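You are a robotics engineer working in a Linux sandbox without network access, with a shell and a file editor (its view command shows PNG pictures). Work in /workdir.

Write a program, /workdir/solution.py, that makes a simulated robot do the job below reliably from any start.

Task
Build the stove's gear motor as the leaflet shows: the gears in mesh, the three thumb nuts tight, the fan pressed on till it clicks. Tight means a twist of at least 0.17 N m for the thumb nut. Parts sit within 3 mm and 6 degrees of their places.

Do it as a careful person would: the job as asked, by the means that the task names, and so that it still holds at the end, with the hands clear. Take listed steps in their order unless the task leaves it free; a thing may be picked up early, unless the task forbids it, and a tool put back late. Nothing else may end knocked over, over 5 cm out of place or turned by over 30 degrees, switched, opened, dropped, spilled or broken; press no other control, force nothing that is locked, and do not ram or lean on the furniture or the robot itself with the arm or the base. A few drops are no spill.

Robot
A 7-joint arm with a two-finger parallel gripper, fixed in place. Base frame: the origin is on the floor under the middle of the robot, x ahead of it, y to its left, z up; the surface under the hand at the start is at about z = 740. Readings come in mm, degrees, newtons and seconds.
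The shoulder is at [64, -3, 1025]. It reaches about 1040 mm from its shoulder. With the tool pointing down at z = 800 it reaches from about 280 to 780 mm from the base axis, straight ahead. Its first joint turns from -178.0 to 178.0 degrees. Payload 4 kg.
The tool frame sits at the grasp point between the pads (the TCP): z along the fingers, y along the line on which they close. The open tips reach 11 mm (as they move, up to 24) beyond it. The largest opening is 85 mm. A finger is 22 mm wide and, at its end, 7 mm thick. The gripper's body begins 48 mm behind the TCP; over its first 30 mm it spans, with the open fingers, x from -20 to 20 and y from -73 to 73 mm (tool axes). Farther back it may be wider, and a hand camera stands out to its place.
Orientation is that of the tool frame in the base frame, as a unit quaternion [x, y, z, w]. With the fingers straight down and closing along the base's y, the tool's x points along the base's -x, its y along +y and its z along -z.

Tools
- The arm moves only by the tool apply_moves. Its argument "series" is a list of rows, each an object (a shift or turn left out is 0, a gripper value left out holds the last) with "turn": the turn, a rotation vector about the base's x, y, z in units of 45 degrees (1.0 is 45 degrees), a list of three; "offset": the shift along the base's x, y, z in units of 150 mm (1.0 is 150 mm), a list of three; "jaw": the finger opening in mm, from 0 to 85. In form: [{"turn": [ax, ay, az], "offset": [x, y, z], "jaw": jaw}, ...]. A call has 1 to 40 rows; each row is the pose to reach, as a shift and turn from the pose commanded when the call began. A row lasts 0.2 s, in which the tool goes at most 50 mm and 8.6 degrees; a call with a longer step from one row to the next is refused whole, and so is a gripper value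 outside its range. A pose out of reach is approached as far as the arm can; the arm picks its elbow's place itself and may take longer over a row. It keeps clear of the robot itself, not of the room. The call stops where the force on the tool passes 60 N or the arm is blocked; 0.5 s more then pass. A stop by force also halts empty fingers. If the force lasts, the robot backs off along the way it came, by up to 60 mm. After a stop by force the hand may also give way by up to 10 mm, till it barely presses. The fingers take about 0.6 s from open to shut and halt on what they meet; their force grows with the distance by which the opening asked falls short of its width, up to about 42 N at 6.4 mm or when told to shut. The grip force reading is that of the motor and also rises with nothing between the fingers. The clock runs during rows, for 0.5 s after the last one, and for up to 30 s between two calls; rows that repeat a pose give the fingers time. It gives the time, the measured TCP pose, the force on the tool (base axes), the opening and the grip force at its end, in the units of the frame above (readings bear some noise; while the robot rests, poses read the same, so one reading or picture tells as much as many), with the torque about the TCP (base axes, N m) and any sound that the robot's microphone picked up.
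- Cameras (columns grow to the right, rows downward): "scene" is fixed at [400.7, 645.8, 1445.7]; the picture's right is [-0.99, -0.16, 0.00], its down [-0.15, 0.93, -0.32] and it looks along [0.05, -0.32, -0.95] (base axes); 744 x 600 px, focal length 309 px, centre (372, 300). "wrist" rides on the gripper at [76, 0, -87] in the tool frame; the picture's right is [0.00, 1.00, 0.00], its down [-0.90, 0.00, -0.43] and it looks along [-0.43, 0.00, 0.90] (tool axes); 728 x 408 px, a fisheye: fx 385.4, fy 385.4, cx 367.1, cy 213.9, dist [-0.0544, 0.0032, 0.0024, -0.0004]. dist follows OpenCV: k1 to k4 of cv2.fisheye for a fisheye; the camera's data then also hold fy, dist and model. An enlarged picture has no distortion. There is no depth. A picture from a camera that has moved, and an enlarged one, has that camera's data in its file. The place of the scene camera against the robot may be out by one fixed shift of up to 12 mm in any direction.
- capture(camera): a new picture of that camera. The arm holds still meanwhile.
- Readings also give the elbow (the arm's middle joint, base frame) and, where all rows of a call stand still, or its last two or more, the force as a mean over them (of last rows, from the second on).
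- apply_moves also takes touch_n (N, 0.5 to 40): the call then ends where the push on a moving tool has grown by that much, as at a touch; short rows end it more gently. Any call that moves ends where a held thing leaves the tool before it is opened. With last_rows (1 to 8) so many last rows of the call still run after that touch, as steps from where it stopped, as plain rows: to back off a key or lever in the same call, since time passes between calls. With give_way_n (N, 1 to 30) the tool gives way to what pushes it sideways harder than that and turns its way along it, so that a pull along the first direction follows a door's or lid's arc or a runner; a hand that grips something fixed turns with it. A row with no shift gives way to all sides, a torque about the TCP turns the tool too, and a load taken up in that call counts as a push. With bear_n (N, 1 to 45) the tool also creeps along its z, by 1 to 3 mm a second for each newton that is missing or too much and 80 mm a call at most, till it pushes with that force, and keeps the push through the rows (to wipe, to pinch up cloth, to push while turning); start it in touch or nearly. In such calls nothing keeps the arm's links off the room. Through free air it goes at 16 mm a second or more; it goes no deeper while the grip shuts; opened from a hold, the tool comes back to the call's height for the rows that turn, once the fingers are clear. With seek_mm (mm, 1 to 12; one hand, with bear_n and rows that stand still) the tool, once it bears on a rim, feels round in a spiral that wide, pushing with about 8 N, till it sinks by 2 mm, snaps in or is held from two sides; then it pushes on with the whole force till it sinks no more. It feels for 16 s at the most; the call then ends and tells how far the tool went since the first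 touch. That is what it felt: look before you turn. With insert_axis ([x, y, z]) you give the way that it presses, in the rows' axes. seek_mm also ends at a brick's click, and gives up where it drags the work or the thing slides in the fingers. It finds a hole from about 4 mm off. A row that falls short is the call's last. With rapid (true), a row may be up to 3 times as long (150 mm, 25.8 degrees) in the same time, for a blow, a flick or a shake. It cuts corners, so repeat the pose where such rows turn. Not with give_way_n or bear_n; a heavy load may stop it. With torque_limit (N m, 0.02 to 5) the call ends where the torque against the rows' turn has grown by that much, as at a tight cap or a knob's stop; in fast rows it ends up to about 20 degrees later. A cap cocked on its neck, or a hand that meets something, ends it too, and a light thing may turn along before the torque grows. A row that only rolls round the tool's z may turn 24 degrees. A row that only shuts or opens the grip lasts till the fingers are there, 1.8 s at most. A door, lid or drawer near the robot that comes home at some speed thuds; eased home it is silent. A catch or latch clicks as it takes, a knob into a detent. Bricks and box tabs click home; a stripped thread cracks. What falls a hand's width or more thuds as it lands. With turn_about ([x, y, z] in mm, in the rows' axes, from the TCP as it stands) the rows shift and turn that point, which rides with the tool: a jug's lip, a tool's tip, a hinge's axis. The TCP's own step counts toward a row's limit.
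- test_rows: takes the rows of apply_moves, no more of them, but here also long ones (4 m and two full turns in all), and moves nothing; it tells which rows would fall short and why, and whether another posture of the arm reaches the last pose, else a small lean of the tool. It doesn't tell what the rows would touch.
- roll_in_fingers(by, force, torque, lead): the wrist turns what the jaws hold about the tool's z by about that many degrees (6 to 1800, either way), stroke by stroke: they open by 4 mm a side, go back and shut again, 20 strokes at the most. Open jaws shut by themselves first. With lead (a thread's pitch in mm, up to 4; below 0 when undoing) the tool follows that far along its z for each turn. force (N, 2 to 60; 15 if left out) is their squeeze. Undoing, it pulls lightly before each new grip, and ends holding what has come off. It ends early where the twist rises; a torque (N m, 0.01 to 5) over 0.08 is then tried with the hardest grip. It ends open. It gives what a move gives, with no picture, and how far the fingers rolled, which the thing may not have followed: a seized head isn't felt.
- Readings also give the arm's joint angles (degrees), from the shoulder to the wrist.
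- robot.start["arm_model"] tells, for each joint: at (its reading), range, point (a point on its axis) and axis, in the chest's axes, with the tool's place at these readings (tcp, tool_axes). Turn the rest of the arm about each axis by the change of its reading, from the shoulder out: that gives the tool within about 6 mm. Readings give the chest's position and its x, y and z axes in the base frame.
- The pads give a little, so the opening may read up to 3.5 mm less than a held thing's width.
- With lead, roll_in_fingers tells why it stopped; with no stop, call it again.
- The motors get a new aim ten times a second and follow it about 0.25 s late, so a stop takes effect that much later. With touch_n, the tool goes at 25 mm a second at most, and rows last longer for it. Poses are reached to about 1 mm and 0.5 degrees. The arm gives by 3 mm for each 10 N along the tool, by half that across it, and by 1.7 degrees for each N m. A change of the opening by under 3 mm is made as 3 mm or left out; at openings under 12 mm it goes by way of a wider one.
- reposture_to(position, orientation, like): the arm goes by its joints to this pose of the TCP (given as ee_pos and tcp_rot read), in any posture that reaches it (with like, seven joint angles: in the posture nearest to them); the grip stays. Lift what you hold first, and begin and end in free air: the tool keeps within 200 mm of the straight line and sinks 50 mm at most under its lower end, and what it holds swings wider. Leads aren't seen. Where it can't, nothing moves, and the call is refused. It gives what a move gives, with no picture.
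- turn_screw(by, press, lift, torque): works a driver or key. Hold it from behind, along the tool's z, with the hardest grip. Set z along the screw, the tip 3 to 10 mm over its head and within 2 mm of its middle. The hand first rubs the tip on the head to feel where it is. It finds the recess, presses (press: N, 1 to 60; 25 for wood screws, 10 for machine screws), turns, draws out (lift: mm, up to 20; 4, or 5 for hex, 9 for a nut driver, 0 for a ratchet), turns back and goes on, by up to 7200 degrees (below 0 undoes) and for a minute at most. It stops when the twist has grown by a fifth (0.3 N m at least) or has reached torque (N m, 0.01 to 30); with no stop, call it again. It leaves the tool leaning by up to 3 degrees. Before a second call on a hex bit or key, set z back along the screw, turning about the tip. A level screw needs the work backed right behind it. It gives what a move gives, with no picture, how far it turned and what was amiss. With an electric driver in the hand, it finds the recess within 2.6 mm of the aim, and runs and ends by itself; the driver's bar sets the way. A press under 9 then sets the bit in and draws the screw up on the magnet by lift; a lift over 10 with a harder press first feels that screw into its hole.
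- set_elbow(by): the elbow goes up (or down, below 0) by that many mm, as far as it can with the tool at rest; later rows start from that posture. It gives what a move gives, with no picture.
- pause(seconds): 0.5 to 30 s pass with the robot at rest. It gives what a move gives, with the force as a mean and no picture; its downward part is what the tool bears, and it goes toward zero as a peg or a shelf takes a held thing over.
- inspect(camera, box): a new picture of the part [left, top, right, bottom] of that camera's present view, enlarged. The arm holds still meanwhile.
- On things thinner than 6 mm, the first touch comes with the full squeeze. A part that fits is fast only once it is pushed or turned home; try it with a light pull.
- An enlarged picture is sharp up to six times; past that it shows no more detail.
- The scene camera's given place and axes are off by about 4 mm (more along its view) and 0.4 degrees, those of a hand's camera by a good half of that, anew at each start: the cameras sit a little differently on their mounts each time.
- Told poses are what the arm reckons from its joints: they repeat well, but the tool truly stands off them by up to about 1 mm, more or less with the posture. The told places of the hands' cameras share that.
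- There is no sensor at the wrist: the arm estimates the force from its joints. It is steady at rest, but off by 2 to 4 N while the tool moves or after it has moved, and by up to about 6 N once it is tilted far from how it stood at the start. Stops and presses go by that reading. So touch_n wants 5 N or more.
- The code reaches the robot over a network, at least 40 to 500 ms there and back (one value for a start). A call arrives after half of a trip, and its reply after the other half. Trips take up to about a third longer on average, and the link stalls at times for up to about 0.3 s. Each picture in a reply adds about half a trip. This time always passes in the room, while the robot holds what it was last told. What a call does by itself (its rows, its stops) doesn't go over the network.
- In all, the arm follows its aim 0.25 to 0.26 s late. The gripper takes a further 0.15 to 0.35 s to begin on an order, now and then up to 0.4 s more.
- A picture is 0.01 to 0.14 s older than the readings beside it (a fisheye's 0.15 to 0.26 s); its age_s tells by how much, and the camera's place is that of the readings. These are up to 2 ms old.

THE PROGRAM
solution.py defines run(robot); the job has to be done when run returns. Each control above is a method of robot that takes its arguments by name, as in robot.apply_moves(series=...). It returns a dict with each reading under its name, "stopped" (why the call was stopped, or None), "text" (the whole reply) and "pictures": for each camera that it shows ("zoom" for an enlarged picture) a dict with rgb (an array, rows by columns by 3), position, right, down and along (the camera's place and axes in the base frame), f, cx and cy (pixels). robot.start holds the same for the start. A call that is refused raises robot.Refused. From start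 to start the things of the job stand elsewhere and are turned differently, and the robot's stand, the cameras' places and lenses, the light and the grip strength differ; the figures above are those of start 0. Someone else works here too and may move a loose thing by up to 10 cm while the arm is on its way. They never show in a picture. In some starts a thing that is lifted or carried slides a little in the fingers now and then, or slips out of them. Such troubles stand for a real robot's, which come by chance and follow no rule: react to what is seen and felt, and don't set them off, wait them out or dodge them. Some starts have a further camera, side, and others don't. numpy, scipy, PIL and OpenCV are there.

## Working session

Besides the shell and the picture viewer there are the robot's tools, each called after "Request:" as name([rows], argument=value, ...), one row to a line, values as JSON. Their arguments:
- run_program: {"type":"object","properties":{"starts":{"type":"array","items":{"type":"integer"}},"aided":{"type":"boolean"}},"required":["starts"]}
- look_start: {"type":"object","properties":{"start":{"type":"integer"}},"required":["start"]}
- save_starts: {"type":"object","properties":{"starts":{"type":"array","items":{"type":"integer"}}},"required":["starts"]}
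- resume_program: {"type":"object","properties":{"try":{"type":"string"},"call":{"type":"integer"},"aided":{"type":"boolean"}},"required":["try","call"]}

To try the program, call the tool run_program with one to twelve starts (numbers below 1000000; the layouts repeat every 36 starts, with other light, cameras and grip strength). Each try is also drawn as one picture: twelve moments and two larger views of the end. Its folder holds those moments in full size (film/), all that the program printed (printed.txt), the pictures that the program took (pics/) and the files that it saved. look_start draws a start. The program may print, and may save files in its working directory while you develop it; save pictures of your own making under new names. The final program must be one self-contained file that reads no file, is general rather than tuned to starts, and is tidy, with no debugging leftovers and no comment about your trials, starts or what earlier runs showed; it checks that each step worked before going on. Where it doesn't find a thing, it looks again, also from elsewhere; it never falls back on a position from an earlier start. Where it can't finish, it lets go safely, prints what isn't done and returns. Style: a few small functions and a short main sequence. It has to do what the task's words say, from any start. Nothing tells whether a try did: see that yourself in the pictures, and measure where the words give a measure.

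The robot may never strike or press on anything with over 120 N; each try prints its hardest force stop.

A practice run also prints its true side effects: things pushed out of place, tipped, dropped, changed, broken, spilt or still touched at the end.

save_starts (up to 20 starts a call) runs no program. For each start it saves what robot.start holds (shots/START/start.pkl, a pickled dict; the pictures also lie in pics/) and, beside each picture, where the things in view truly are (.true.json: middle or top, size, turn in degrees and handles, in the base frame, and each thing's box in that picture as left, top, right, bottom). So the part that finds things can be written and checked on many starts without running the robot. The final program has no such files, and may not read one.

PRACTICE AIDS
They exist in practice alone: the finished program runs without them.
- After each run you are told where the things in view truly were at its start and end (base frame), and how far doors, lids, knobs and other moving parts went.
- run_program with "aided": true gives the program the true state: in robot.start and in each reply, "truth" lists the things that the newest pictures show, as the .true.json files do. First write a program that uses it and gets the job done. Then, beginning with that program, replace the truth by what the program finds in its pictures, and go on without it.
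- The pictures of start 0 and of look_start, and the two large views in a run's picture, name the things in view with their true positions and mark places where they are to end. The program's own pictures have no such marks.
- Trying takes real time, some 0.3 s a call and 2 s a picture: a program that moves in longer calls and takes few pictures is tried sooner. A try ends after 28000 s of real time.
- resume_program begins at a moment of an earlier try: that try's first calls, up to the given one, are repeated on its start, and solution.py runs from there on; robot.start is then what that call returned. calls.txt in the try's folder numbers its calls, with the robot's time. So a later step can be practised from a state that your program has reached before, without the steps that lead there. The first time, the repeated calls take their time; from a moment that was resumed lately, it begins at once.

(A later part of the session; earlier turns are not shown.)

```bash
cd /workdir; cat src/60_arm.py src/70_plan.py
```

```text
# ---------------------------------------------------------------- the arm

SHOULDER, UPPER_ARM, FOREARM, HAND = np.array([60.0, 0, 1025]), 420.8, 314.4, 309.5
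REACH = 728
TOOL_DOWN = turn(X * 180)
CAMERA = frame(np.column_stack([Y, np.cross(unit(np.array([-0.431, 0, 0.9024])), Y), unit(np.array([-0.431, 0, 0.9024]))]),
               (76, 0, -87))


class Trouble(Exception):
    """A step did not work."""


def finger_tip(jaw):
    return np.sqrt(57 ** 2 - (jaw / 2 - 5.2) ** 2) - 32.4


def fingers(jaw):
    """Blocks round the two fingers at that opening, in the tool frame."""
    y, tip = jaw / 2, finger_tip(jaw)
    one = np.array([(-11, 11, y, y + 8, tip - 8, tip), (-11, 11, y, y + 13, tip - 40, tip - 8),
                    (-17, 17, y, y + 32, tip - 58, tip - 40), (-20, 20, y, 42 + y * 0.8, -118, tip - 56), (-20, 20, 0, y, -118, -48)])
    return np.vstack([one, one[:, [0, 1, 3, 2, 4, 5]] * (1, 1, -1, -1, 1, 1)])


@functools.lru_cache
def gripper(*jaws):
    """The hand, with its fingers at each of these openings, in the tool frame."""
    fittings = [(-61, -35, -19, 19, -148, -102), (30, 103, -22, 22, -143, -90), (30, 84, -46, 46, -211, -173)]
    return Shape(blocks=np.vstack([*map(fingers, jaws), fittings]), rods=[(0, 0, 46, -350, -118)], pitch=6)


def posture(pose):
    """The joint angles, elbow up, that reach a pose with ease, or None."""
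    z = pose[:3, 2]
    wrist = pose[:3, 3] - HAND * z - SHOULDER
    span = np.linalg.norm(wrist)
    if not 275 < span < REACH + 0.1 or np.hypot(*wrist[:2]) < 170:
        return None
    azimuth = bearing(wrist)
    bend = np.arccos((span ** 2 - UPPER_ARM ** 2 - FOREARM ** 2) / (2 * UPPER_ARM * FOREARM))
    lean = angle(wrist, Z) - np.degrees(np.arctan2(FOREARM * np.sin(bend), UPPER_ARM + FOREARM * np.cos(bend)))
    forearm = heading(azimuth, 90 - lean - np.degrees(bend))
    hinge = unit(np.cross(forearm, z))
    joints = np.array([azimuth, lean, 0, np.degrees(bend), angle_about(heading(azimuth + 90), hinge, -forearm),
                       angle(forearm, z), angle_about(hinge, -pose[:3, 1], -z)])
    return joints if 14 < joints[5] < 112 and abs(joints[4]) < 100 and abs(joints[6]) < 160 else None


def to_swept(pose, roll):
    """A pose as the wrist's bearing, radius and height, the tool's lean and its twist (the one nearest to roll)."""
    wrist = pose[:3, 3] - HAND * pose[:3, 2] - SHOULDER
    local = turn(-Z * bearing(wrist)) @ pose
    lean = swing(-Z, local[:3, 2])
    twist = bearing((inverse(lean) @ local)[:3, 0])
    return np.array([bearing(wrist), np.hypot(*wrist[:2]), wrist[2], *turn_between(np.eye(4), lean)[:2],
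                     roll + (twist - roll + 180) % 360 - 180])


def from_swept(s):
    radius = min(s[1], np.sqrt(REACH ** 2 - s[2] ** 2))
    pose = turn(Z * s[0]) @ turn((s[3], s[4], 0)) @ turn(Z * s[5]) @ TOOL_DOWN
    return moved(pose, SHOULDER + heading(s[0]) * radius + Z * s[2] + HAND * pose[:3, 2])


def between(a, b, share):
    pose = turn(turn_between(a, b) * share) @ a
    pose[:3, 3] = a[:3, 3] + share * (b[:3, 3] - a[:3, 3])
    return pose


def paced(path, mm, degrees):
    """Poses along the path, at most so far apart, that ease in and out."""
    cost = [max(np.linalg.norm(b[:3, 3] - a[:3, 3]) / mm, np.linalg.norm(turn_between(a, b)) / degrees) + 1e-6
            for a, b in zip(path, path[1:])]
    marks = np.r_[0, np.cumsum(cost)]
    steps = np.r_[0.3, 0.7, np.ones(int(max(0, np.ceil(marks[-1] - 2)))), 0.7, 0.3] if marks[-1] > 0.5 else np.ones(1)
    places = np.interp(np.cumsum(steps) / steps.sum() * marks[-1], marks, np.arange(len(path)))
    return [between(path[i], path[i + 1], p - i) for p in places for i in [min(int(p), len(path) - 2)]]


class Arm:
    """The robot's controls in terms of poses, with the latest readings."""

    def __init__(self, robot):
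        self.robot, self.reply, self.mount, self.centre = robot, robot.start, np.eye(4), 0.0
        self.lens = robot.start["pictures"]["wrist"]

    @property
    def pose(self):
        return frame(Rotation.from_quat(self.reply["tcp_rot"]).as_matrix(), self.reply["ee_pos"])

    @property
    def jaw(self):
        return self.reply["grip_width"]

    def call(self, control, **arguments):
        self.reply = getattr(self.robot, control)(**arguments)
        return self.reply

    def rows(self, poses, jaw=None, **options):
        """Goes through the poses, one to a row. Tells why it stopped early, if it did."""
        for first in range(0, len(poses), 40):
            now = self.pose
            series = [{"offset": ((pose[:3, 3] - now[:3, 3]) / 150).tolist(), "turn": (turn_between(now, pose) / 45).tolist(),
                       **({} if jaw is None else {"jaw": float(np.clip(jaw, 0, 85))})} for pose in poses[first:first + 40]]
            if self.call("apply_moves", series=series, **options)["stopped"]:
                if "left the tool" in self.reply["stopped"]:
                    raise Trouble("a part slipped from the fingers")
                return self.reply["stopped"]
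        return None

    def go(self, *path, mm=40, degrees=7.5, rest=3, **options):
        return self.rows(paced([self.pose, *path], mm, degrees) + [path[-1]] * rest, **options)

    def grip(self, jaw):
        self.rows([self.pose] * 4, jaw=jaw)

    def trim(self, goal, within=0.35):
        """Takes up the play in the joints."""
        for _ in range(4):
            if np.linalg.norm(goal[:3, 3] - self.pose[:3, 3]) < within:
                break
            self.rows([goal] * 3)

    def travel(self, goal, lift_needed, jaw=None, mm=40):
        """Up, round the shoulder and down to the goal; lift_needed(pose) tells how much too low a pose is."""
        joints = posture(goal)
        if joints is None:
            raise Trouble("a pose is out of reach")
        start, end = to_swept(self.pose, self.reply["joint angles"][6]), to_swept(goal, joints[6])
        swept = np.linspace(start, end, 3 + int((abs(end - start) / (2, 20, 20, 6, 6, 12)).max()))
        for _ in range(2):
            lifts = [lift_needed(from_swept(s)) for s in swept]
            swept[:, 2] += ndimage.uniform_filter1d(ndimage.maximum_filter1d(lifts, 7), 3, float)
        up, down = ([from_swept(s) for s in np.linspace(*ends, 5)] for ends in ((start, swept[0]), (swept[-1], end)))
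        over = [from_swept(s) for s in swept]
        stopped = (self.rows(paced(up, mm / 2, 7.5))
                   or self.rows(paced(over, mm, 7.5) + paced(down, mm * 0.7, 7.5) + [goal] * 3, jaw))
        if stopped or np.linalg.norm(self.pose[:3, 3] - goal[:3, 3]) > 8:
            raise Trouble(f"the arm did not get there ({stopped})")

    def picture(self, point, half, screens=()):
        """An enlarged hand-camera picture of what lies within half (mm) of the point."""
        local = carry(inverse(self.pose @ CAMERA), point)
        slant = np.radians(angle(local, Z))
        centre = (self.lens["cx"], self.lens["cy"]) + self.lens["f"] * slant * (1 + self.lens["dist"][0] * slant ** 2) * unit(local[:2])
        size = np.array(self.lens["rgb"].shape[1::-1])
        radius = min(self.lens["f"] * np.arctan(half / np.linalg.norm(local)), size[1] / 2)
        centre = centre.clip(radius, size - radius)
        box = [int(v) for v in (*(centre - radius), *(centre + radius))]
        view = View(self.robot.inspect(camera="wrist", box=box)["pictures"]["zoom"], self.mount, screens)
        view.tool = self.pose
        view.screens.append((Shape(blocks=fingers(self.jaw), pitch=50), self.pose))
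        return view


def viewpoints(point, direction, distance):
    """Reachable tool poses from which the hand camera, that far away in that direction, has the point in clear view."""
    camera = moved(swing(Z, -direction), point + direction * distance)
    poses = (camera @ turn(Z * roll) @ turn(X * -9) @ inverse(CAMERA) for roll in range(0, 360, 10))
    return [pose for pose in poses if posture(pose) is not None]

# ---------------------------------------------------------------- planning grips

SPARE = 8  # how much wider than a part the fingers open


class Grip:
    """A way to hold a part: the tool's pose in the part's frame and the width between the pads."""

    def __init__(self, point, azimuth, width, depth, lean, cost):
        self.point, self.width, self.lean, self.cost = np.array(point, float), width, lean, cost
        self.axis = heading(azimuth + 90)
        self.tool = shift(*point) @ turn(Z * azimuth) @ turn(Y * lean) @ TOOL_DOWN @ shift(0, 0, depth - finger_tip(width))
        self.hand = gripper(width + 1, width + SPARE)


@functools.lru_cache
def grips(kind):
    """The grips that the part's own shape allows, the best first."""
    found = [Grip(point, azimuth, width, depth, lean, 1.2 * rank + 0.5 * shallow + abs(lean) / 20 + 0.2 * (lean > 0))
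             for rank, (point, azimuths, width, depths) in enumerate(HOLDS[kind]) for azimuth in azimuths
             for shallow, depth in enumerate(depths) for lean in np.arange(-180, 180, 7.5)]
    aloft = shift(0, 0, 2 * TABLE)
    return sorted((grip for grip in found if clearance(grip.hand, aloft @ grip.tool, [(kind.shape, aloft)]) > 0.2),
                  key=lambda grip: grip.cost)


def turnings(kind, pose, flips=False):
    """The poses of a part that are all one to the fingers and to its seat."""
    if kind.period >= 180:
        return [pose @ turn(Z * yaw) for yaw in range(0, 360, kind.period)]
    if angle(pose[:3, 2], Z) > 3:
        pose = pose @ turn(Z * bearing(pose[2, :3]))
    poses = [pose @ turn(Z * yaw) for yaw in range(0, 360, 15)]
    return poses + [pose @ shift(*2 * kind.middle) @ turn(X * 180) for pose in poses if flips]


def best_tool(grip, poses, things, rise, least_gap):
    """The cost and the tool pose of the easiest way to have that grip on a part at one of the poses."""
    options = []
    for pose in poses:
        tool = pose @ grip.tool
        tilt = angle(tool[:3, 2], -Z)
        if tilt < 72 and abs(tool[2, 1]) < 0.55:
            joints = posture(tool)
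            if joints is not None and all(posture(moved(tool, way)) is not None for way in (Z * rise, -50 * tool[:3, 2])):
                options.append((tilt / 40 + 3 * abs(tool[2, 1]) + abs(joints[6]) / 200, tool))
    best = np.inf, None
    for cost, tool in sorted(options, key=lambda option: option[0]):
        if cost < best[0] and carry(tool, grip.hand.hull)[:, 2].min() > TABLE + least_gap:
            gap = clearance(grip.hand, tool, things)
            if gap > least_gap:
                best = min(best, (cost + max(0, 4 - gap) / 3, tool), key=lambda option: option[0])
    return best


class Mover:
    """Plans for moving one part."""

    def __init__(self, bench, part):
        self.bench, self.part, self.things = bench, part, bench.things(part)
        sources = turnings(part.kind, part.pose, part.kind.flips)
        self.take = functools.lru_cache(None)(lambda grip: best_tool(grip, sources, self.things, 35, 1.0))

    def plan(self, targets, rise):
        """The best grip, with the tool's poses at both ends, for taking the part to one of targets(grip); or None."""
        least, best = np.inf, None
        for grip in grips(self.part.kind):
            poses = grip.cost < least and targets(grip)
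            if poses and grip.cost + self.take(grip)[0] < least:
                cost, end = best_tool(grip, poses, self.things, rise, 0.3)
                if grip.cost + self.take(grip)[0] + cost < least:
                    least, best = grip.cost + self.take(grip)[0] + cost, (grip, self.take(grip)[1], end)
        return best

    def to_seat(self, step):
        seats = turnings(step.kind, self.bench.base @ shift(*step.seat))
        return self.plan(lambda grip: seats * (abs(grip.lean) <= step.most_lean), step.entry - step.seat[2] + 20)

    def to_rest(self):
        """A plan for setting the part down in a free place, as nearly upright as the hand can get it."""
        kind, spots = self.part.kind, self.bench.free_spots(self.part)
        tilt = angle(self.part.pose[:3, 2], Z)

        def rests(grip, left, fall):
            attitude = turn(grip.axis * -np.sign(grip.lean) * left) @ shift(*-kind.middle)
            standing = moved(attitude, Z * (fall - carry(attitude, kind.shape.hull)[:, 2].min()))
            return [shift(*spot) @ turn(Z * yaw) @ standing for spot in spots for yaw in range(0, 360, 30)
                    if left <= abs(grip.lean) < left + 70]

        for left in np.arange(0, max(tilt - 25, 1), 15):
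            for fall in (0, 3, 7):
                plan = self.plan(lambda grip: rests(grip, left, fall), 60)
                if plan:
                    return plan
        return None
```

```bash
cd /workdir; cat src/80_job.py
```

```text
# ---------------------------------------------------------------- the bench

class Part:
    """A part, its pose and the pictures in which it was found there."""

    def __init__(self, kind, pose, views=()):
        self.kind, self.pose, self.views = kind, pose, list(views)

    @property
    def middle(self):
        return carry(self.pose, self.kind.middle)


class Bench:
    """What is known to stand where."""

    def __init__(self, base):
        self.base, self.front, self.fixtures, self.loose, self.fitted = base, 234, [], [], []

    def things(self, but=None):
        parts = [(part.kind.shape, part.pose) for part in self.fitted + self.loose if part is not but]
        return [(BASE, self.base), (PLINTH, self.base), *self.fixtures, *parts]

    def missing(self):
        kinds = [step.kind for step in STEPS]
        for part in self.fitted + self.loose:
            kinds.remove(part.kind)
        return kinds

    def grid(self, z):
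        """Points over the table, with those behind the leaflet's foot put out of sight."""
        grid = carry(self.base, lattice((-620, 700), (8 - self.front, 330), 2)) * (1, 1, 0) + Z * z
        local = carry(LEAFLET_LEAN @ inverse(self.fixtures[-1][1]), grid)
        grid[(abs(local[..., 0]) < 235 + 0.4 * local[..., 1]) & (local[..., 1] > -8)] = 0
        return grid

    def free_spots(self, part):
        """The roomiest level places within easy reach."""
        flat = carry(self.base, lattice((-420, 500), (70 - self.front, 130), 20)).reshape(-1, 3) * (1, 1, 0)
        flat = flat[abs(np.linalg.norm(flat[:, :2] - SHOULDER[:2], axis=1) - 500) < 140]
        ring, spots = np.array(circle(part.kind.size / 2 + 8, 0)), []

        def room(points):
            return np.min([shape.distance(carry(inverse(pose), points)) for shape, pose in self.things(part)], 0)

        for level in (TABLE, BOARD):
            rims = (flat[:, None] + ring + Z * level).reshape(-1, 3)
            clear = room(rims + Z * 3).reshape(len(flat), -1).min(1) > 2
            borne = (room(rims - Z).reshape(len(flat), -1).max(1) < 0) | (level == TABLE)
            spots += [(-min(room(spot[None] + Z * 60)[0], 90), *spot) for spot in flat[clear & borne] + Z * level
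                      if room(np.vstack([ring / 2, 0 * Z]) + spot + Z * 3).min() > 2]
        best = []
        for _, *spot in sorted(spots, key=lambda s: s[0] + np.linalg.norm(s[1:] - part.middle) / 40):
            if len(best) < 3 and all(np.linalg.norm(np.subtract(spot, other)) > 60 for other in best):
                best.append(spot)
        return best

    def lift_needed(self, jaws, part=None, held=None, ceiling=TABLE + 105):
        """A function that tells how much too low a tool pose is for travelling, with a part held at that pose in it."""
        loads = [(gripper(*map(round, jaws)), np.eye(4))] + ([] if part is None else [(part.kind.shape, held)])
        things = self.things(part)

        def needed(tool):
            lift = max(0, *(ceiling - carry(tool @ at, shape.hull)[:, 2].min() for shape, at in loads))
            while lift < 300 and any(clearance(shape, moved(tool, Z * lift) @ at, things) < 13 for shape, at in loads):
                lift += 8
            return lift
        return needed


def look(arm, bench, point, direction, distance, half, ceiling=TABLE + 105, liking=lambda pose: 0):
    """A picture of the point from that direction, or from as near to it as the arm can reach."""
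    outward, too_low = unit((point - SHOULDER) * (1, 1, 0)), bench.lift_needed((arm.jaw, 85), ceiling=ceiling)
    for back in sorted(np.arange(-1.2, 1.2, 0.1), key=abs):
        poses = viewpoints(point, unit(unit(direction) + back * outward), distance)
        for pose in sorted(poses, key=lambda pose: abs(posture(pose)[6]) / 400 + pose[2, 2] - liking(pose))[:4]:
            if too_low(pose) == 0:
                arm.travel(pose, too_low, 85)
                return [arm.picture(point, half)]
    return []


def find_base(arm):
    """Finds the base, and on it the hand camera's seat."""
    score, base = spot_base(View(arm.robot.start["pictures"]["scene"]))
    azimuth = bearing(base[:3, 3] - SHOULDER)
    home = moved(turn(Z * azimuth) @ TOOL_DOWN, SHOULDER * (1, 1, 0) + heading(azimuth) * 430 + Z * 1040)
    try:
        arm.call("reposture_to", position=home[:3, 3].tolist(), like=posture(home).tolist(),
                 orientation=Rotation.from_matrix(home[:3, :3]).as_quat().tolist())
    except arm.robot.Refused:
        pass
    bench, middle = Bench(base), carry(base, (BASE_MIDDLE, 0, 30))
    views = [view for round_by, elevation in ((0, 72), (100, 55), (-100, 55), (165, 50))
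             for view in look(arm, bench, middle, heading(azimuth + round_by, elevation), 305, 115, TABLE + 170)]
    bench.base, arm.mount = calibrate(views, spot_base(views[0])[1])
    note('cal', views)
    return bench


def survey(arm, bench, spots, distance=400, slant=0):
    """Two pictures, from opposite sides, of the table round each spot."""
    along, across = bench.base[:3, 0], bench.base[:3, 1]
    return [view for spot in spots for side in (-1, 1)
            for view in look(arm, bench, spot, Z + 0.34 * side * heading(bearing(along) + slant), distance, 0.41 * distance,
                             min(TABLE + 185, spot[2] + distance - 150),
                             lambda pose: 9 * pose[:3, 1] @ along - 9 * abs(pose[:3, 1] @ across))]


def whole_table(bench):
    return [carry(bench.base, (BASE_MIDDLE + x * way, y, -12)) for y, way in ((-135, 1), (100, -1)) for x in (-400, -135, 135, 400)]


def take_stock(bench, views):
    """Brings the list of loose parts into line with the pictures."""
    for part in list(bench.loose):
        near = best_views(views, part.middle)
        if len(near) > 1:
            fit = refit(bench, part, near)
            if fit.share < 0.4 or part.kind.apart(fit.pose, part.pose) > 4:
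                log(' gone', part.kind.name, fit.share)
                bench.loose.remove(part)
    for fit in find_parts(views, bench.grid(TABLE + 16), bench.missing(), bench.things()):
        log(' found', fit.kind.name, 'share', fit.share, 'at', carry(fit.pose, fit.kind.middle), 'tilt', angle(fit.pose[:3, 2], Z))
        bench.loose.append(Part(fit.kind, fit.pose, fit.views))


def look_for(arm, bench, kind, near):
    """Looks for a missing part: close by the point where it was last, then farther round, then all over the table."""
    near = near * (1, 1, 0) + Z * BOARD
    for spots, distance, slant in (([near], 270, 0), ([near], 420, 45), (whole_table(bench), 400, 60), (whole_table(bench), 380, -45)):
        views = survey(arm, bench, spots, distance, slant)
        note('again', views)
        take_stock(bench, views)
        if kind not in bench.missing():
            return


# ---------------------------------------------------------------- handling

def refit(bench, part, views):
    """The part's fit to the pictures; one that stands on a level surface is held to it."""
    views, shape = [view.behind(bench.things(part)) for view in views], part.kind.shape
    level = min((TABLE, BOARD, PLATE), key=lambda z: abs(z - part.pose[2, 3]))
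    free = Fit(views, shape, part.pose, shift(*part.middle), (3, 3, 1.5, 3, 3, 3))
    if angle(free.pose[:3, 2], Z) > 4 or abs(level - free.pose[2, 3]) > 2:
        return free
    upright = shift(*free.pose[:2, 3], level) @ turn(Z * bearing(free.pose[:3, 0]))
    held_to = Fit(views, shape, upright, upright, (3, 3, 0.01, 0.01, 0.01, 3))
    return held_to if held_to.share > 0.9 * free.share else free


def pick(arm, bench, part, grip, tool):
    """Takes the part; returns its pose in the tool frame, or None if it lies otherwise than was planned for."""
    kind, opening = part.kind, grip.width + SPARE
    tips = carry(tool, (0, 0, finger_tip(grip.width)))
    back = shift(0, 0, -np.clip((carry(part.pose, kind.shape.hull)[:, 2].max() + 14 - tips[2]) / -tool[2, 2], 25, 55))
    arm.travel(tool @ back, bench.lift_needed((arm.jaw, opening)), opening)
    view = arm.picture(part.middle, kind.size / 2 + 12)
    shot('pick', view, arm, bench, kind=kind.name, pose=part.pose)
    fit = refit(bench, part, [view] + part.views)
    log('pick', kind.name, 'grip', grip.point, grip.lean, 'share', fit.shares, 'moved', kind.apart(fit.pose, part.pose), 'tilt', angle(fit.pose[:3, 2], Z), 'z', fit.pose[2, 3])
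    if fit.shares[0] < 0.35:
        raise Trouble(f"the {kind.name} is not where it was")
    if kind.period < 180:
        tool = moved(swing(part.pose[:3, 2], fit.pose[:3, 2]) @ moved(tool, -part.middle), carry(fit.pose, kind.middle))
    else:
        tool = fit.pose @ inverse(part.pose) @ tool
    part.pose, part.views = fit.pose, [view] + part.views[:2]
    if posture(tool) is None or clearance(grip.hand, tool, bench.things(part)) < 0.3:
        return None
    tool = tool @ shift(0, -arm.centre, 0)
    arm.go(tool @ back, rest=0)
    if arm.go(tool, mm=5, touch_n=9):
        raise Trouble(f"the fingers met something at the {kind.name}")
    arm.trim(tool, 0.5)
    held = inverse(arm.pose) @ part.pose
    arm.grip(0)
    if not grip.width - 4.5 < arm.jaw < grip.width + 2.5:
        raise Trouble(f"the fingers missed the {kind.name}")
    return moved(held, Y * ((inverse(tool) @ part.pose)[1, 3] - held[1, 3]))


def bring(arm, bench, part, held, goal):
    """Carries the part, low and not too fast, till the tool is at the goal."""
    ceiling = TABLE + (105 if bench.missing() else 35)
    arm.travel(goal, bench.lift_needed((arm.jaw,), part, held, ceiling), mm=28)


def sight(arm, bench, part, held, spread):
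    """The part's pose in the tool frame, and the base's pose, as one picture shows them."""
    kind, tool = part.kind, arm.pose
    middle = carry(tool @ held, kind.middle)
    view = arm.picture(middle - Z * 15, max(65, kind.size / 2 + 10))
    shot('sight', view, arm, bench, kind=kind.name, pose=tool @ held, held=held)
    about = tool @ shift(0, 0, finger_tip(arm.jaw) - 6)
    fit = Fit([view], kind.shape, tool @ held, about, spread)
    new = inverse(tool) @ fit.pose
    hosts = [(BASE, bench.base)] + [(other.kind.shape, other.pose) for other in bench.fitted]
    pairs = [(view.behind([(kind.shape, fit.pose)] + [other for other in hosts if other is not host]), host[0]) for host in hosts]
    about = shift(*middle)
    x = adjust(pairs, lambda x: [nudged(about, x) @ inverse(about) @ pose for _, pose in hosts],
               (1, 1, 0.05, 0.001, 0.001, 0.02), (2, 1.5, 1, 0.7, 0.5))
    log(' sight', 'share', fit.share, 'slid', carry(new, kind.middle) - carry(held, kind.middle), turn_between(held, new), 'host', x[[0, 1, 5]])
    if fit.share < 0.25:
        raise Trouble(f"the {kind.name} does not show in the fingers")
    if not bench.fitted and kind is BUSH:
        arm.centre = carry(new, kind.middle)[1]
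    return new, nudged(about, x) @ inverse(about) @ bench.base


def let_go(arm):
    arm.grip(arm.jaw + SPARE + 1)
    arm.go(arm.pose @ shift(0, 0, -32), mm=10)


def set_down(arm, bench, part, held, tool):
    """Sets the part down with the tool at about that pose, and looks how it has come to lie."""
    bring(arm, bench, part, held, moved(tool, Z * 15))
    low = min(carry(tool @ held, part.kind.shape.hull)[:, 2].min(), carry(tool, gripper(round(arm.jaw)).hull)[:, 2].min())
    arm.go(moved(tool, Z * 5), mm=5, rest=0)
    r = arm.go(moved(tool, -Z * (low - (TABLE if low < BOARD - 2 else BOARD) + 2)), mm=2, touch_n=7, rest=1)
    part.pose = arm.pose @ held
    log(' set down', part.middle, 'tilt', angle(part.pose[:3, 2], Z), 'off', arm.pose[2, 3] - tool[2, 3], r)
    let_go(arm)
    bench.loose.remove(part)
    look_for(arm, bench, part.kind, part.middle)


def seat_for(step, base, pose):
    """The part's seat, turned as nearly as may be like that pose."""
    yaw, period = bearing((inverse(base) @ pose)[:3, 0]), step.kind.period
    return base @ shift(*step.seat) @ turn(Z * (yaw if period < 180 else round(yaw / period) * period))


def insert(arm, bench, part, held, step, tool):
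    """Lowers the part onto its seat; returns the base's pose as seen from there."""
    kind, drop = part.kind, step.entry - step.seat[2]
    goal = seat_for(step, bench.base, tool @ held) @ inverse(held)
    bring(arm, bench, part, held, moved(goal, Z * (drop + 13)))
    def where(tag):
        log(' ', tag, 'off', frame(turn(Z * bearing(goal[:3, 0]))[:3, :3])[:3, :3].T @ (arm.pose[:3, 3] - goal[:3, 3]), 'F', arm.reply['wrist_force'][2], 'jaw', arm.jaw, tail(arm))
    for attempt in range(3):
        held, base = sight(arm, bench, part, held, (1.5, 1.5, 0.2, 0.3, 0.7, 0.3 if kind.period >= 180 else 2))
        goal = seat_for(step, base, tool @ held) @ inverse(held)
        for up in (9, 5.5, 2.5):
            arm.go(moved(goal, Z * (drop + up)), mm=3, rest=1, touch_n=8)
        where('above')
        arm.go(moved(goal, -Z * 3), mm=2.5, touch_n=9, rest=1)
        where('lowered')
        high = arm.pose[2, 3] - goal[2, 3]
        if high < drop - 0.7:
            break
        held = moved(held, goal[2, :3] * -max(0, high - drop))
        arm.go(moved(arm.pose, Z * 13), mm=8)
    for attempt in range(9):
        high = arm.pose[2, 3] - goal[2, 3]
        if high < step.slack:
            break
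        if kind in (BRASS, NYLON, ROTOR) and high < 10 and attempt != 4:
            arm.go(moved(arm.pose, Z * 3.5), rest=0)
            twisted = goal @ held @ turn(Z * (11, 22, -11, -22)[attempt % 4]) @ inverse(held)
            arm.go(moved(twisted, Z * (high + 3.5)), degrees=5, rest=1)
            arm.go(moved(twisted, -Z * 3), mm=2, touch_n=10, rest=1)
            where('twisted')
        elif attempt < 5:
            arm.rows([arm.pose] * 10, bear_n=12 + 3 * attempt, seek_mm=2.5, insert_axis=[0, 0, -1])
            where('sought')
    if arm.pose[2, 3] - goal[2, 3] > step.slack + 4:
        raise Trouble(f"the {kind.name} did not go down")
    part.pose = arm.pose @ held
    return base


def press_home(arm, bench, part, step, base):
    """Presses on the part's top with the shut fingertips."""
    height = part.kind.shape.high[2] + finger_tip(0)
    grip = Grip((0, 0, part.kind.shape.high[2]), 0, 0, 0, 0, 0)
    arm.rows([arm.pose] * 4, bear_n=15)
    log('  held press', tail(arm))
    let_go(arm)
    seat = base @ shift(*step.seat)
    _, tool = best_tool(grip, turnings(BUSH, seat), bench.things(part), 40, 0)
    arm.travel(moved(tool, Z * 22), bench.lift_needed((arm.jaw, 0), ceiling=TABLE), 0)
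    arm.grip(0)
    arm.trim(moved(tool, Z * 15))
    arm.go(tool, mm=2.5, touch_n=8, rest=1)
    log('  touch', arm.pose[2, 3] - tool[2, 3])
    for force in (20, 32, 44):
        arm.rows([arm.pose] * 8, bear_n=force)
        log('  pressed', force, arm.pose[:3, 3] - tool[:3, 3], tail(arm))
    arm.go(moved(arm.pose, Z * 30), mm=10)


def tighten(arm, bench, part, step, base):
    z = arm.pose[2, 3]
    for _ in range(6):
        reply = arm.call("roll_in_fingers", by=1800, lead=1.0, torque=0.27, force=15)
        log('  roll', arm.pose[2, 3] - z, reply['stopped'], tail(arm))
        if reply["stopped"]:
            break
    arm.go(arm.pose @ shift(0, 0, -32), mm=10)


def release(arm, *_):
    let_go(arm)


class Step:
    """A part's seat on the base, the height of its foot when it first meets what takes it, and how it is finished off.

    slack is how far above its seat it may stop before that; most_lean, how far the hand may lean.
    """

    def __init__(self, kind, seat, entry, finish=release, slack=1.5, most_lean=38):
        self.kind, self.seat, self.entry = kind, np.array(seat, float), entry
        self.finish, self.slack, self.most_lean = finish, slack, most_lean


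STEPS = [Step(BUSH, (0, 0, 0), 8, press_home, 7.3, 15), Step(OUTPUT, (0, 0, 2), 14.6),
         Step(BRASS, (POSTS[0], 0, 14), 57), Step(NYLON, (POSTS[1], 0, 23), 57),
         *[Step(SLEEVE, (x, y, 0), top) for x, y, top in STUDS],
         Step(TOP, (0, 0, 51), 102), Step(ROTOR, (MOTOR, 0, 31), 60), Step(COIL, (MOTOR, 0, 65), 111), Step(BRIDGE, (MOTOR, 0, 59), 102),
         *[Step(NUT, (x, y, z), top, tighten, top - z, 0) for (x, y, top), z in zip(STUDS, (59, 94, 94))],
         Step(FAN, (MOTOR, 0, 101), 111, press_home, 9.3, 15)]


def check_seated(arm, bench, part, step, base):
    """Looks whether the part sits in its seat, and if so takes it off the list of loose parts."""
    kind, seat = part.kind, seat_for(step, base, part.pose)
    view = arm.picture(carry(seat, kind.middle), max(45, kind.size / 2 + 12))
    shot('seated', view, arm, bench, kind=kind.name, pose=seat, base=base)
    view = view.behind(bench.things(part))
    yaws = np.arange(0, kind.period, max(5, kind.period / 6)) if 0 < kind.period < 180 else [0]
    fits = [Fit([view], kind.shape, moved(seat, Z * up) @ turn(Z * yaw), seat, (0.25, 0.25, 3, 0.3, 0.3, 5 if kind.period < 180 else 0.3))
            for up in (0, 3.5, 7) for yaw in yaws]
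    fit = max(fits, key=lambda fit: fit.share)
    off = carry(inverse(seat), fit.pose[:3, 3])
    log(' seated share', fit.share, 'off', off, 'tilt', angle(fit.pose[:3, 2], Z))
    part.pose, part.views = bench.base @ inverse(base) @ fit.pose, []
    if fit.share < 0.33:
        raise Trouble(f"the {kind.name} does not show in its seat")
    if abs(off[2]) < 2.2:
        bench.loose.remove(part)
        bench.fitted.append(part)
    return part in bench.fitted


def advance(arm, bench, part, step):
    """Brings the part to its seat, or else to where it can be taken better. Tells whether it is in its seat."""
    mover = Mover(bench, part)
    direct = mover.to_seat(step)
    grip, start, end = direct or mover.to_rest() or (None,) * 3
    if grip is None:
        raise Trouble(f"there is no way to take the {part.kind.name}")
    held = pick(arm, bench, part, grip, start)
    if held is None:
        return False
    if part.kind.flips and (end @ held)[2, 2] < 0:
        held = held @ shift(*2 * part.kind.middle) @ turn(X * 180)
    if not direct:
        set_down(arm, bench, part, held, end)
        return False
    base = insert(arm, bench, part, held, step, end)
    step.finish(arm, bench, part, step, base)
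    return check_seated(arm, bench, part, step, base)


def assemble(arm, bench, step):
    for _ in range(9):
        parts = [part for part in bench.loose if part.kind is step.kind]
        if not parts:
            look_for(arm, bench, step.kind, bench.base[:3, 3])
            if not any(part.kind is step.kind for part in bench.loose):
                raise Trouble(f"no {step.kind.name} is to be seen")
            continue
        part = max(parts, key=lambda part: abs(part.pose[2, 2]) - np.linalg.norm(part.middle - SHOULDER) / 1000)
        try:
            if advance(arm, bench, part, step):
                return
        except Trouble as trouble:
            log('TROUBLE', trouble, 'jaw', arm.jaw)
            print(f"{trouble}; looking again")
            place = arm.pose[:3, 3]
            if 3 < arm.jaw and arm.reply["grasp_force"] > 15:
                raise
            arm.go(arm.pose @ shift(0, 0, -30), mm=10)
            if part in bench.loose:
                bench.loose.remove(part)
            look_for(arm, bench, step.kind, place)
    raise Trouble(f"the {step.kind.name} could not be put in")
```

```bash
cd /workdir; cat dev/r1.py dev/t12.py dev/ds.py dev/build.sh dev/par.sh dev/vw.py dev/mont.py; cat dev/t8.py; cat dev/cal.py | head -60
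```

```text
import pickle, time, traceback, os
N={'flanged bush':BUSH,'output gear':OUTPUT,'brass gear':BRASS,'nylon gear':NYLON,'spacer sleeve':SLEEVE,'top plate':TOP,'motor rotor':ROTOR,'motor coil':COIL,'bearing bridge':BRIDGE,'thumb nut':NUT,'cooling fan':FAN}
KN={k.name:k for k in N.values()}
LOG=open('log.txt','w'); DATA={'close':[]}; STATES=[]; SHOTS=[]; CALLS=[0]
def log(*a):
    def f(v):
        if isinstance(v,(float,np.floating)): return f'{v:.2f}'
        if isinstance(v,(np.ndarray,list)): return '('+' '.join(f'{x:.1f}' if abs(x)>=1 else f'{x:.2f}' for x in np.ravel(v))+')'
        return str(v).replace('the force on the tool changed by as much as was asked','TOUCH').split('; the commanded')[0].replace('stopped in ','')
    LOG.write(' '.join(map(f,a))+'\n'); LOG.flush()
def tail(arm): return ' | '.join(l for l in arm.reply['text'].split('\n') if l.split(':')[0] not in ('time','ee_pos','tcp_rot','wrist_force','ft_torque','grip_width','grasp_force','joint angles','elbow','chest position','chest axes','mean force') and not l.startswith(('joints allow','stopped in')))
def plain(v):
    d=dict(v.__dict__); d['screens']=None; d['rgb']=cv2.imencode('.png',v.rgb)[1]; d['blurs']={}; return d
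def state(arm,bench):
    return dict(mount=arm.mount,centre=arm.centre,base=bench.base,fixtures=[p for _,p in bench.fixtures],loose=[(p.kind.name,p.pose) for p in bench.loose],fitted=[(p.kind.name,p.pose) for p in bench.fitted],lens={k:(v if k!='rgb' else v[:,:,:1]*0) for k,v in arm.lens.items()} if not STATES else None,time=arm.reply['time'])
def note(tag,views):
    if tag=='cal': DATA['cal']=[plain(v) for v in views]
    else: AGAIN.append(dict(views=[plain(v) for v in views],state=state(ARM[0],ARM[1])))
AGAIN=[]; ARM=[]
def shot(tag,view,arm,bench,**k):
    SHOTS.append(dict(tag=tag,view=plain(view),jaw=arm.jaw,state=dict(state(arm,bench),lens=None),**k))
def begin(robot,arm):
    DATA['truth']=truth=robot.start['truth']
    bench=find_base(arm); log('base',bench.base[:3,3],bearing(bench.base[:3,0]),'mount',arm.mount[:3,3])
    views=survey(arm,bench,whole_table(bench))
    DATA['survey']=[plain(v) for v in views]; DATA['base']=bench.base; pickle.dump(DATA,open('data.pkl','wb'))
    bench.fixtures,front=find_fixtures(views,bench.base)
    for t in truth:
        if t['name'] in N:
            k=N[t['name']]; spot=np.array(t['centre'],float)
            near=sorted((v for v in views if v.shows(spot[None],25)[0]),key=lambda v:angle(spot-v.eye,v.middle))[:3]
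            if t['tilt']<3:
                poses=[shift(*spot)@turn(Z*(t['yaw']+d))@shift(*-k.middle) for d in (0,90,180,270)]
                poses=[moved(p,Z*(t['foot_top_z'][0]-p[2,3])) for p in poses]
                fits=[Fit(near,k.shape,p,shift(*spot),(3,3,.05,.01,.01,5)) for p in poses]
            else:
                fits=[Fit(near,k.shape,p,shift(*spot),(3,3,3,15,15,15)) for p in search(near,k,spot,10,[a for a in k.attitudes(t['tilt']+15) if abs(angle(a[:3,2],Z)-t['tilt'])<16])]
            f=max(fits,key=lambda f:f.weight); bench.loose.append(Part(k,f.pose,near))
            if f.share<.45 or np.linalg.norm(bench.loose[-1].middle-spot)>2.5: log('doubt',k.name,f.share,bench.loose[-1].middle-spot)
    return bench
def restore(arm,run_):
    S=pickle.load(open(f'/workdir/runs/{run_}/states.pkl','rb')); s=min(S,key=lambda s:abs(s['time']-arm.reply['time']))
    arm.lens=S[0]['lens']; arm.mount=s['mount']; arm.centre=s['centre']; b=Bench(s['base']); b.fixtures=list(zip((PEG_BOARD,PARTS_BOARD,LEAFLET),s['fixtures']))
    b.loose=[Part(KN[n],p) for n,p in s['loose']]; b.fitted=[Part(KN[n],p) for n,p in s['fitted']]; return b
RESUME=None; LAST=15
def run(robot):
    if RESUME: robot.start['pictures']={'wrist':None}
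    arm=Arm(robot)
    try:
        bench=restore(arm,RESUME) if RESUME else begin(robot,arm)
        for i,step in list(enumerate(STEPS))[len(bench.fitted):LAST]:
            arm.rows([arm.pose]); STATES.append(state(arm,bench)); log('== step',i,step.kind.name,'t',arm.reply['time'])
            ARM[:]=arm,bench; assemble(arm,bench,step)
        arm.go(moved(arm.pose,Z*60))
    except Exception as e:
        log(traceback.format_exc()[-300:]); print('FAILED',e)
    pickle.dump(STATES,open('states.pkl','wb')); pickle.dump(SHOTS,open('shots.pkl','wb')); pickle.dump(AGAIN,open('again.pkl','wb'))
exec(open('dev/ds.py').read())
def truth_bench(s):
    T={}
    for f in glob.glob(f'shots/{s}/pics/*.true.json'):
        d=json.load(open(f))
        for t in (d if isinstance(d,list) else d.get('things',d)): T[(t['name'],tuple(t['centre']))]=t
    _,base=spot_base(View(load(f'shots/{s}/pics/000_scene.png')))
    b=Bench(base)
    for t in T.values():
        if t['name'] in N and t['tilt']<12:
            k=N[t['name']]; p=shift(*t['centre'])@turn(Z*t['yaw'])@turn(Y*(-8 if k is COIL else 0))@shift(*-k.middle); b.loose.append(Part(k,p))
        if t['name']=='top plate': b.fixtures.append((PARTS_BOARD,shift(*t['centre'][:2],752)@turn(Z*t['yaw'])@shift(32-36.8,-72,0)))
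    return b
for s in map(int,sys.argv[1:]):
    b=truth_bench(s); out=[]; t0=time.time()
    for st in STEPS:
        ps=[p for p in b.loose if p.kind is st.kind]; seat=b.base@shift(*st.seat)
        if ps:
            part=ps[0]; m=Mover(b,part); pl=m.to_seat(st)
            if not pl:
                pl=m.to_rest(); out.append((st.kind.name,'rest' if pl else 'NONE',int(np.linalg.norm((part.middle-SHOULDER)[:2])),pl and (pl[0].lean,pl[0].width)))
            b.loose.remove(part)
        b.fitted.append(Part(st.kind,seat))
    print(s,f'{time.time()-t0:.0f}s',out,flush=True)
exec(open('dev/cal.py').read())
for f in sorted(glob.glob('src/[3-9]*.py')): exec(open(f).read())
import pickle,time
cv2.setNumThreads(1)
def log(*a): pass
def note(*a): pass
def shot(*a,**k): pass
def mk(d,jaw=85):
    v=View.__new__(View); v.__dict__.update(d); v.rgb=cv2.imdecode(d['rgb'],1); v.blurs={}; v.screens=[(Shape(blocks=fingers(jaw),pitch=50),v.tool)]; return v
def dataset(run,fresh=False):
    D=pickle.load(open(f'runs/{run}/data.pkl','rb'))
    D['cal']=[mk(v) for v in D['cal']]; D['survey']=[mk(v) for v in D['survey']]
    if os.path.exists(f'runs/{run}/cal.pkl') and not fresh: D['base'],D['mount']=pickle.load(open(f'runs/{run}/cal.pkl','rb'))
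    else:
        for v in D['cal']: v.pose=v.told
        D['base'],D['mount']=calibrate(D['cal'],spot_base(D['cal'][0])[1]); pickle.dump((D['base'],D['mount']),open(f'runs/{run}/cal.pkl','wb'))
    for v in D['survey']+D['cal']: v.pose=v.told@D['mount']
    return D
def shots(run,mount=None):
    S=pickle.load(open(f'runs/{run}/shots.pkl','rb'))
    for s in S:
        s['view']=mk(s['view'],s['jaw']); s['kind']=KN[s['kind']]
        if mount is not None: s['view'].pose=s['view'].told@mount
    return S
def bench_of(s):
    b=Bench(s['base']); b.fixtures=list(zip((PEG_BOARD,PARTS_BOARD,LEAFLET),s['fixtures']))
    b.loose=[Part(KN[n],p) for n,p in s['loose']]; b.fitted=[Part(KN[n],p) for n,p in s['fitted']]; return b
N={'flanged bush':BUSH,'output gear':OUTPUT,'brass gear':BRASS,'nylon gear':NYLON,'spacer sleeve':SLEEVE,'top plate':TOP,'motor rotor':ROTOR,'motor coil':COIL,'bearing bridge':BRIDGE,'thumb nut':NUT,'cooling fan':FAN}
KN={k.name:k for k in N.values()}
SETS=(0,2,4,7,10,13,21,22,27,29,31,35)
np.set_printoptions(precision=2,suppress=True,linewidth=200)
cat src/[1-9]*.py $1 > solution.py; python -c "import ast;ast.parse(open('solution.py').read())"
export OMP_NUM_THREADS=1 OPENBLAS_NUM_THREADS=1
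(python $1 $2 > view/o1.txt 2>&1 & python $1 $3 > view/o2.txt 2>&1; wait); cat view/o1.txt view/o2.txt | sed 's/np.float64//g'
"dev helpers: load pictures, draw"
import json,glob,sys,os
import numpy as np, cv2
def load(path):
    p={k:(np.array(v) if isinstance(v,list) else v) for k,v in json.load(open(path.replace('.png','.json'))).items()}
    p['rgb']=cv2.imread(path)[:,:,::-1].copy(); return p
def tile(ims,cols,out,size=None):
    ims=list(ims)
    if size: ims=[cv2.resize(i,size,interpolation=cv2.INTER_AREA) for i in ims]
    while len(ims)%cols: ims.append(np.zeros_like(ims[0]))
    cv2.imwrite(out,np.vstack([np.hstack(ims[i:i+cols]) for i in range(0,len(ims),cols)])[:,:,::-1])
def ortho(pic,origin,ex,ey,half,scale=8,grid=5):
    "rectify picture on plane origin+ex*u+ey*v; half=(hu,hv) mm"
    u=np.arange(-half[0]*scale,half[0]*scale+1)/scale; v=np.arange(half[1]*scale,-half[1]*scale-1,-1)/scale
    P=np.array(origin)+u[None,:,None]*np.array(ex)+v[:,None,None]*np.array(ey)-pic['position']
    z=P@pic['along']; mx=pic['cx']+pic['f']*(P@pic['right'])/z-0.5; my=pic['cy']+pic['f']*(P@pic['down'])/z-0.5
    im=cv2.remap(pic['rgb'],mx.astype('f4'),my.astype('f4'),cv2.INTER_LINEAR)
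    if grid:
        o=im.copy()
        for k in np.arange(-1000,1000,grid):
            if abs(k)<=half[0]:
                x=int(round((k+half[0])*scale)); cv2.line(o,(x,0),(x,o.shape[0]),(0,160,255),1)
                if k%(2*grid)==0: cv2.putText(im,str(k),(x+1,10),0,0.35,(255,0,255),1);cv2.putText(o,str(k),(x+1,10),0,0.35,(255,0,255),1)
            if abs(k)<=half[1]:
                y=int(round((half[1]-k)*scale)); cv2.line(o,(0,y),(o.shape[1],y),(0,160,255),1)
                if k%(2*grid)==0: cv2.putText(im,str(k),(1,y-1),0,0.35,(255,0,255),1);cv2.putText(o,str(k),(1,y-1),0,0.35,(255,0,255),1)
        im=cv2.addWeighted(im,0.65,o,0.35,0)
    return im
import sys,cv2,numpy as np
out,cols=sys.argv[1],int(sys.argv[2]); sc=float(sys.argv[3])
ims=[cv2.imread(f) for f in sys.argv[4:]]
h,w=ims[0].shape[:2]; h,w=int(h*sc),int(w*sc)
ims=[cv2.putText(cv2.resize(i,(w,h),interpolation=cv2.INTER_AREA),f.split('/')[-1][:14],(3,12),0,0.4,(255,0,255),1) for i,f in zip(ims,sys.argv[4:])]
while len(ims)%cols: ims.append(np.zeros_like(ims[0]))
cv2.imwrite(out,np.vstack([np.hstack(ims[i:i+cols]) for i in range(0,len(ims),cols)]))
exec(open('dev/ds.py').read())
cv2.setNumThreads(1)
def dbg(spot,best,fits,th):
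    o=max([f for f in fits if not best or f.kind is not best.kind],key=lambda f:f.weight,default=None)
    LOG.append((spot,best,o,th))
DEBUG=dbg
for s in sys.argv[1:]:
    D=dataset(f'011_start{s}'); t0=time.time(); base=D['base']; LOG=[]
    F,front=pickle.load(open(f'runs/011_start{s}/fix.pkl','rb')); F=[(sh,p) for sh,(_,p) in zip((PEG_BOARD,PARTS_BOARD,LEAFLET),F)]
    grid=carry(base,lattice((-540,620),(-front+8,290),2)); grid[...,2]=TABLE+16
    loc=carry(inverse(F[2][1]@inverse(LEAFLET_LEAN)),grid); grid[(abs(loc[...,0])<235+.4*loc[...,1])&(loc[...,1]>-8)]=0
    found=find_parts(D['survey'],grid,PARTS,F+[(BASE,base),(PLINTH,base)])
    out=[]
    for t in D['truth']:
        if t['name'] not in N: continue
        k=N[t['name']]; c=[f for f in found if f.kind is k and np.linalg.norm(carry(f.pose,k.middle)-t['centre'])<5]
        tl=c and angle(c[0].pose[:3,2],Z); tl=min(tl,180-tl) if c and k.flips else tl
        if not c or abs(tl-t['tilt'])>7: out.append(f'MISS {k.name} {t["centre"]} {t["tilt"]} {tl}')
    print(s,len(found),f'{time.time()-t0:.0f}s spots {len(LOG)}',out,'low:',[(f.kind.name,round(f.share,2)) for f in found if f.share<.62],
      'close:',[(b.kind.name,round(b.weight,1),o.kind.name,round(o.weight,1),round(o.share,2)) for _,b,o,_ in LOG if b and o and o.weight>.6*b.weight],
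      'rejected:',[(o.kind.name,round(o.share,2),np.round(sp[:2]).tolist()) for sp,b,o,_ in LOG if not b and o and o.share>.42],flush=True)
"fit model dimensions"
import sys; sys.path.insert(0,'dev')
from vw import *
for f in ('10_math','20_shape','40_view'): exec(open(f'src/{f}.py').read())
class Frozen(Shape):
    counts=None
    def __init__(s,counts=None,**k):
        s.counts=counts if counts is not None else []; s.rec=counts is None; s.i=0
        super().__init__(**k); s.i0=s.i
    def n(s,n):
        if s.rec: s.counts.append(n)
        else: n=s.counts[s.i]
        s.i+=1; return n
    def ring(s,x,y,r,z):
        a=np.linspace(0,2*np.pi,s.n(max(12,int(2*np.pi*r/s.pitch))),endpoint=False); c,si=np.cos(a),np.sin(a)
        return np.c_[x+r*c,y+r*si,z+0*a],np.c_[-si,c,0*a]
    def line(s,a,b):
        a,b=np.asarray(a,float),np.asarray(b,float); n=s.n(max(1,int(np.linalg.norm(b-a)/s.pitch)))
        return a+np.outer((np.arange(n)+.5)/n,b-a),np.tile(unit(b-a),(n,1))
    def every(s,eye):
        s.i=s.i0
        if s.rec: del s.counts[s.i0:]
        pieces=[(s.points,s.tangents)]
        for x,y,r,foot,top in s.shafts:
            away=max(np.hypot(eye[0]-x,eye[1]-y),1.5*r)
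            for side in(-1,1):
                a=np.arctan2(eye[1]-y,eye[0]-x)+side*np.arccos(r/away); xy=(x+r*np.cos(a),y+r*np.sin(a))
                pieces.append(s.line((*xy,foot),(*xy,top)))
        return [np.vstack(p) for p in zip(*pieces)]
def draw(view,shape,pose,col=(0,255,0),im=None,crop=None):
    im=view.rgb.copy() if im is None else im
    _,uv,n=view.outline(shape,pose)
    for p in uv: cv2.circle(im,(int(p[0]*16),int(p[1]*16)),11,col,-1,cv2.LINE_AA,4)
    if crop and len(uv):
        c=(uv.min(0)+uv.max(0))/2; h=(uv.max(0)-uv.min(0)).max()*0.55+6; s=crop/(2*h)
        im=cv2.warpAffine(im,np.array([[s,0,crop/2-s*c[0]],[0,s,crop/2-s*c[1]]]),(crop,crop),flags=cv2.INTER_AREA if s<1 else cv2.INTER_LINEAR)
    elif crop: im=np.zeros((crop,crop,3),'u1')
    return im
def fitdims(views,make,dims,pose,reaches=(3,2.5,2,1.5,1.5,1,1,.7,.7,.5,.5,.4,.4),mount_sd=(2,2,2,.2,.2,.2),view_sd=.4,dim_sd=3,pose_sd=(10,10,10,5,5,5),pitch=1.0,mount=np.eye(4)):
    names=list(dims); d0=np.array([dims[n] for n in names],float); nd=len(names); nv=len(views)
    sd=np.r_[[dim_sd]*nd,pose_sd,mount_sd,[view_sd]*(3*nv)]; x=np.zeros(len(sd))
    def setcams(x):
        for i,v in enumerate(views): v.pose=shift(*x[nd+12+3*i:nd+15+3*i])@nudged(v.told@mount,x[nd+6:nd+12])
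    def mk(x,c=None): return Frozen(c,pitch=pitch,**make(type('D',(),dict(zip(names,d0+x[:nd])))))
    for reach in reaches:
        setcams(x); sh=mk(x); P=nudged(pose,x[nd:nd+6]); F=[]
        for v in views:
            eye=carry(inverse(P),v.eye); p,t=sh.every(eye); ok=~sh.hides(p,eye)&v.shows(carry(P,p))
            uv=v.project(carry(P,p[ok])); n=unit(v.project(carry(P,p[ok]+.1*t[ok]))-uv)[:,::-1]*(1,-1); sc=v.scale(P[:3,3])
            off,cl=v.snap(uv,n,max(1.5,reach*sc)); F.append((v,ok,n/sc,((uv*n).sum(1)+off)/sc,cl))
        def res(x):
            setcams(x); s=mk(x,sh.counts); P=nudged(pose,x[nd:nd+6])
            return np.concatenate([(v.project(carry(P,s.every(carry(inverse(P),v.eye))[0][ok]))*n).sum(1)-aim for v,ok,n,aim,_ in F])
        r=res(x); cl=np.concatenate([f[4] for f in F]); J=np.column_stack([(res(x+d)-r)/.01 for d in .01*np.eye(len(x))]); ch=0*x
        for w_ in (.6,.35,.25):
            w=cl/(1+((r+J@ch)/(w_*reach))**2)**2/(.4+.5*reach)**2; H=J.T*w@J+np.diag(sd**-2.); ch=-np.linalg.solve(H,J.T*w@r+x/sd**2)
        x=x+ch
    setcams(x); P=nudged(pose,x[nd:nd+6]); e=np.sqrt(np.diag(np.linalg.inv(H)))
    print(', '.join(f'{n}={v:.2f}({s:.2f})' for n,v,s in zip(names,d0+x[:nd],e)))
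    sh=mk(x); sh=Shape(pitch=1.5,**make(type('D',(),dict(zip(names,d0+x[:nd])))))
```

```bash
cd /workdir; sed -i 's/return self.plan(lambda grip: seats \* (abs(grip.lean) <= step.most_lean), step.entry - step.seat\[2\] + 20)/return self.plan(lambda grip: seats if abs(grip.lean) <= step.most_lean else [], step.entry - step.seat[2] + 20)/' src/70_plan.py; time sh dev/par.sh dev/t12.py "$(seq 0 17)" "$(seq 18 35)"
```

```text
0 8s [('nut', 'rest', 773, ((-15.0), 25))]
1 5s [('bridge', 'rest', 918, ((45.0), 20)), ('nut', 'rest', 788, ((-15.0), 25))]
2 3s [('bridge', 'NONE', 591, None)]
3 7s [('nut', 'rest', 628, ((15.0), 25))]
4 2s [('nut', 'rest', 726, ((-7.5), 25))]
5 2s [('nut', 'rest', 764, ((-7.5), 25))]
6 2s [('nut', 'rest', 766, ((-15.0), 25))]
7 3s [('nut', 'rest', 771, ((-15.0), 25)), ('fan', 'rest', 810, ((-22.5), 16))]
8 3s [('nut', 'rest', 729, ((-7.5), 25))]
9 5s [('nut', 'NONE', 540, None)]
10 2s [('nut', 'rest', 767, ((-15.0), 25))]
11 3s [('coil', 'rest', 513, ((30.0), 59.7)), ('nut', 'rest', 722, ((-7.5), 25))]
12 8s [('coil', 'NONE', 477, None), ('nut', 'rest', 844, ((-22.5), 25)), ('nut', 'NONE', 671, None), ('fan', 'rest', 836, ((-22.5), 16))]
13 5s [('nut', 'rest', 844, ((-22.5), 25)), ('fan', 'rest', 850, ((37.5), 46.6))]
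14 3s [('nut', 'rest', 786, ((-15.0), 25)), ('nut', 'rest', 748, ((-7.5), 25))]
15 3s [('bridge', 'NONE', 818, None)]
16 3s []
17 2s []
18 8s []
19 5s [('nut', 'NONE', 456, None)]
20 4s [('bush', 'rest', 587, ((-45.0), 24)), ('bridge', 'NONE', 596, None)]
21 4s [('nut', 'NONE', 368, None)]
22 2s [('nut', 'rest', 759, ((-7.5), 25)), ('nut', 'rest', 749, ((-7.5), 25))]
23 3s [('bridge', 'rest', 878, ((52.5), 20)), ('nut', 'rest', 545, ((0.0), 25))]
24 6s [('nut', 'NONE', 498, None), ('nut', 'rest', 746, ((-7.5), 25))]
25 5s [('bush', 'NONE', 576, None), ('nut', 'NONE', 575, None)]
26 7s [('coil', 'NONE', 610, None), ('bridge', 'NONE', 736, None), ('nut', 'NONE', 530, None), ('nut', 'rest', 824, ((-22.5), 25))]
27 6s [('nut', 'NONE', 505, None), ('fan', 'rest', 823, ((-22.5), 16))]
28 1s []
29 3s [('coil', 'rest', 431, ((30.0), 59.7)), ('nut', 'rest', 730, ((-7.5), 25))]
30 4s [('bridge', 'rest', 632, ((22.5), 20)), ('nut', 'rest', 787, ((-15.0), 25))]
31 2s []
32 2s [('coil', 'rest', 806, ((-15.0), 58)), ('nut', 'rest', 751, ((-7.5), 25))]
33 7s [('nut', 'NONE', 485, None)]
34 3s [('nut', 'rest', 824, ((-22.5), 25)), ('nut', 'rest', 841, ((-30.0), 25))]
35 2s [('nut', 'rest', 781, ((-15.0), 25)), ('nut', 'rest', 774, ((-15.0), 25))]
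real	1m33.567s
user	2m55.209s
sys	0m0.692s
```

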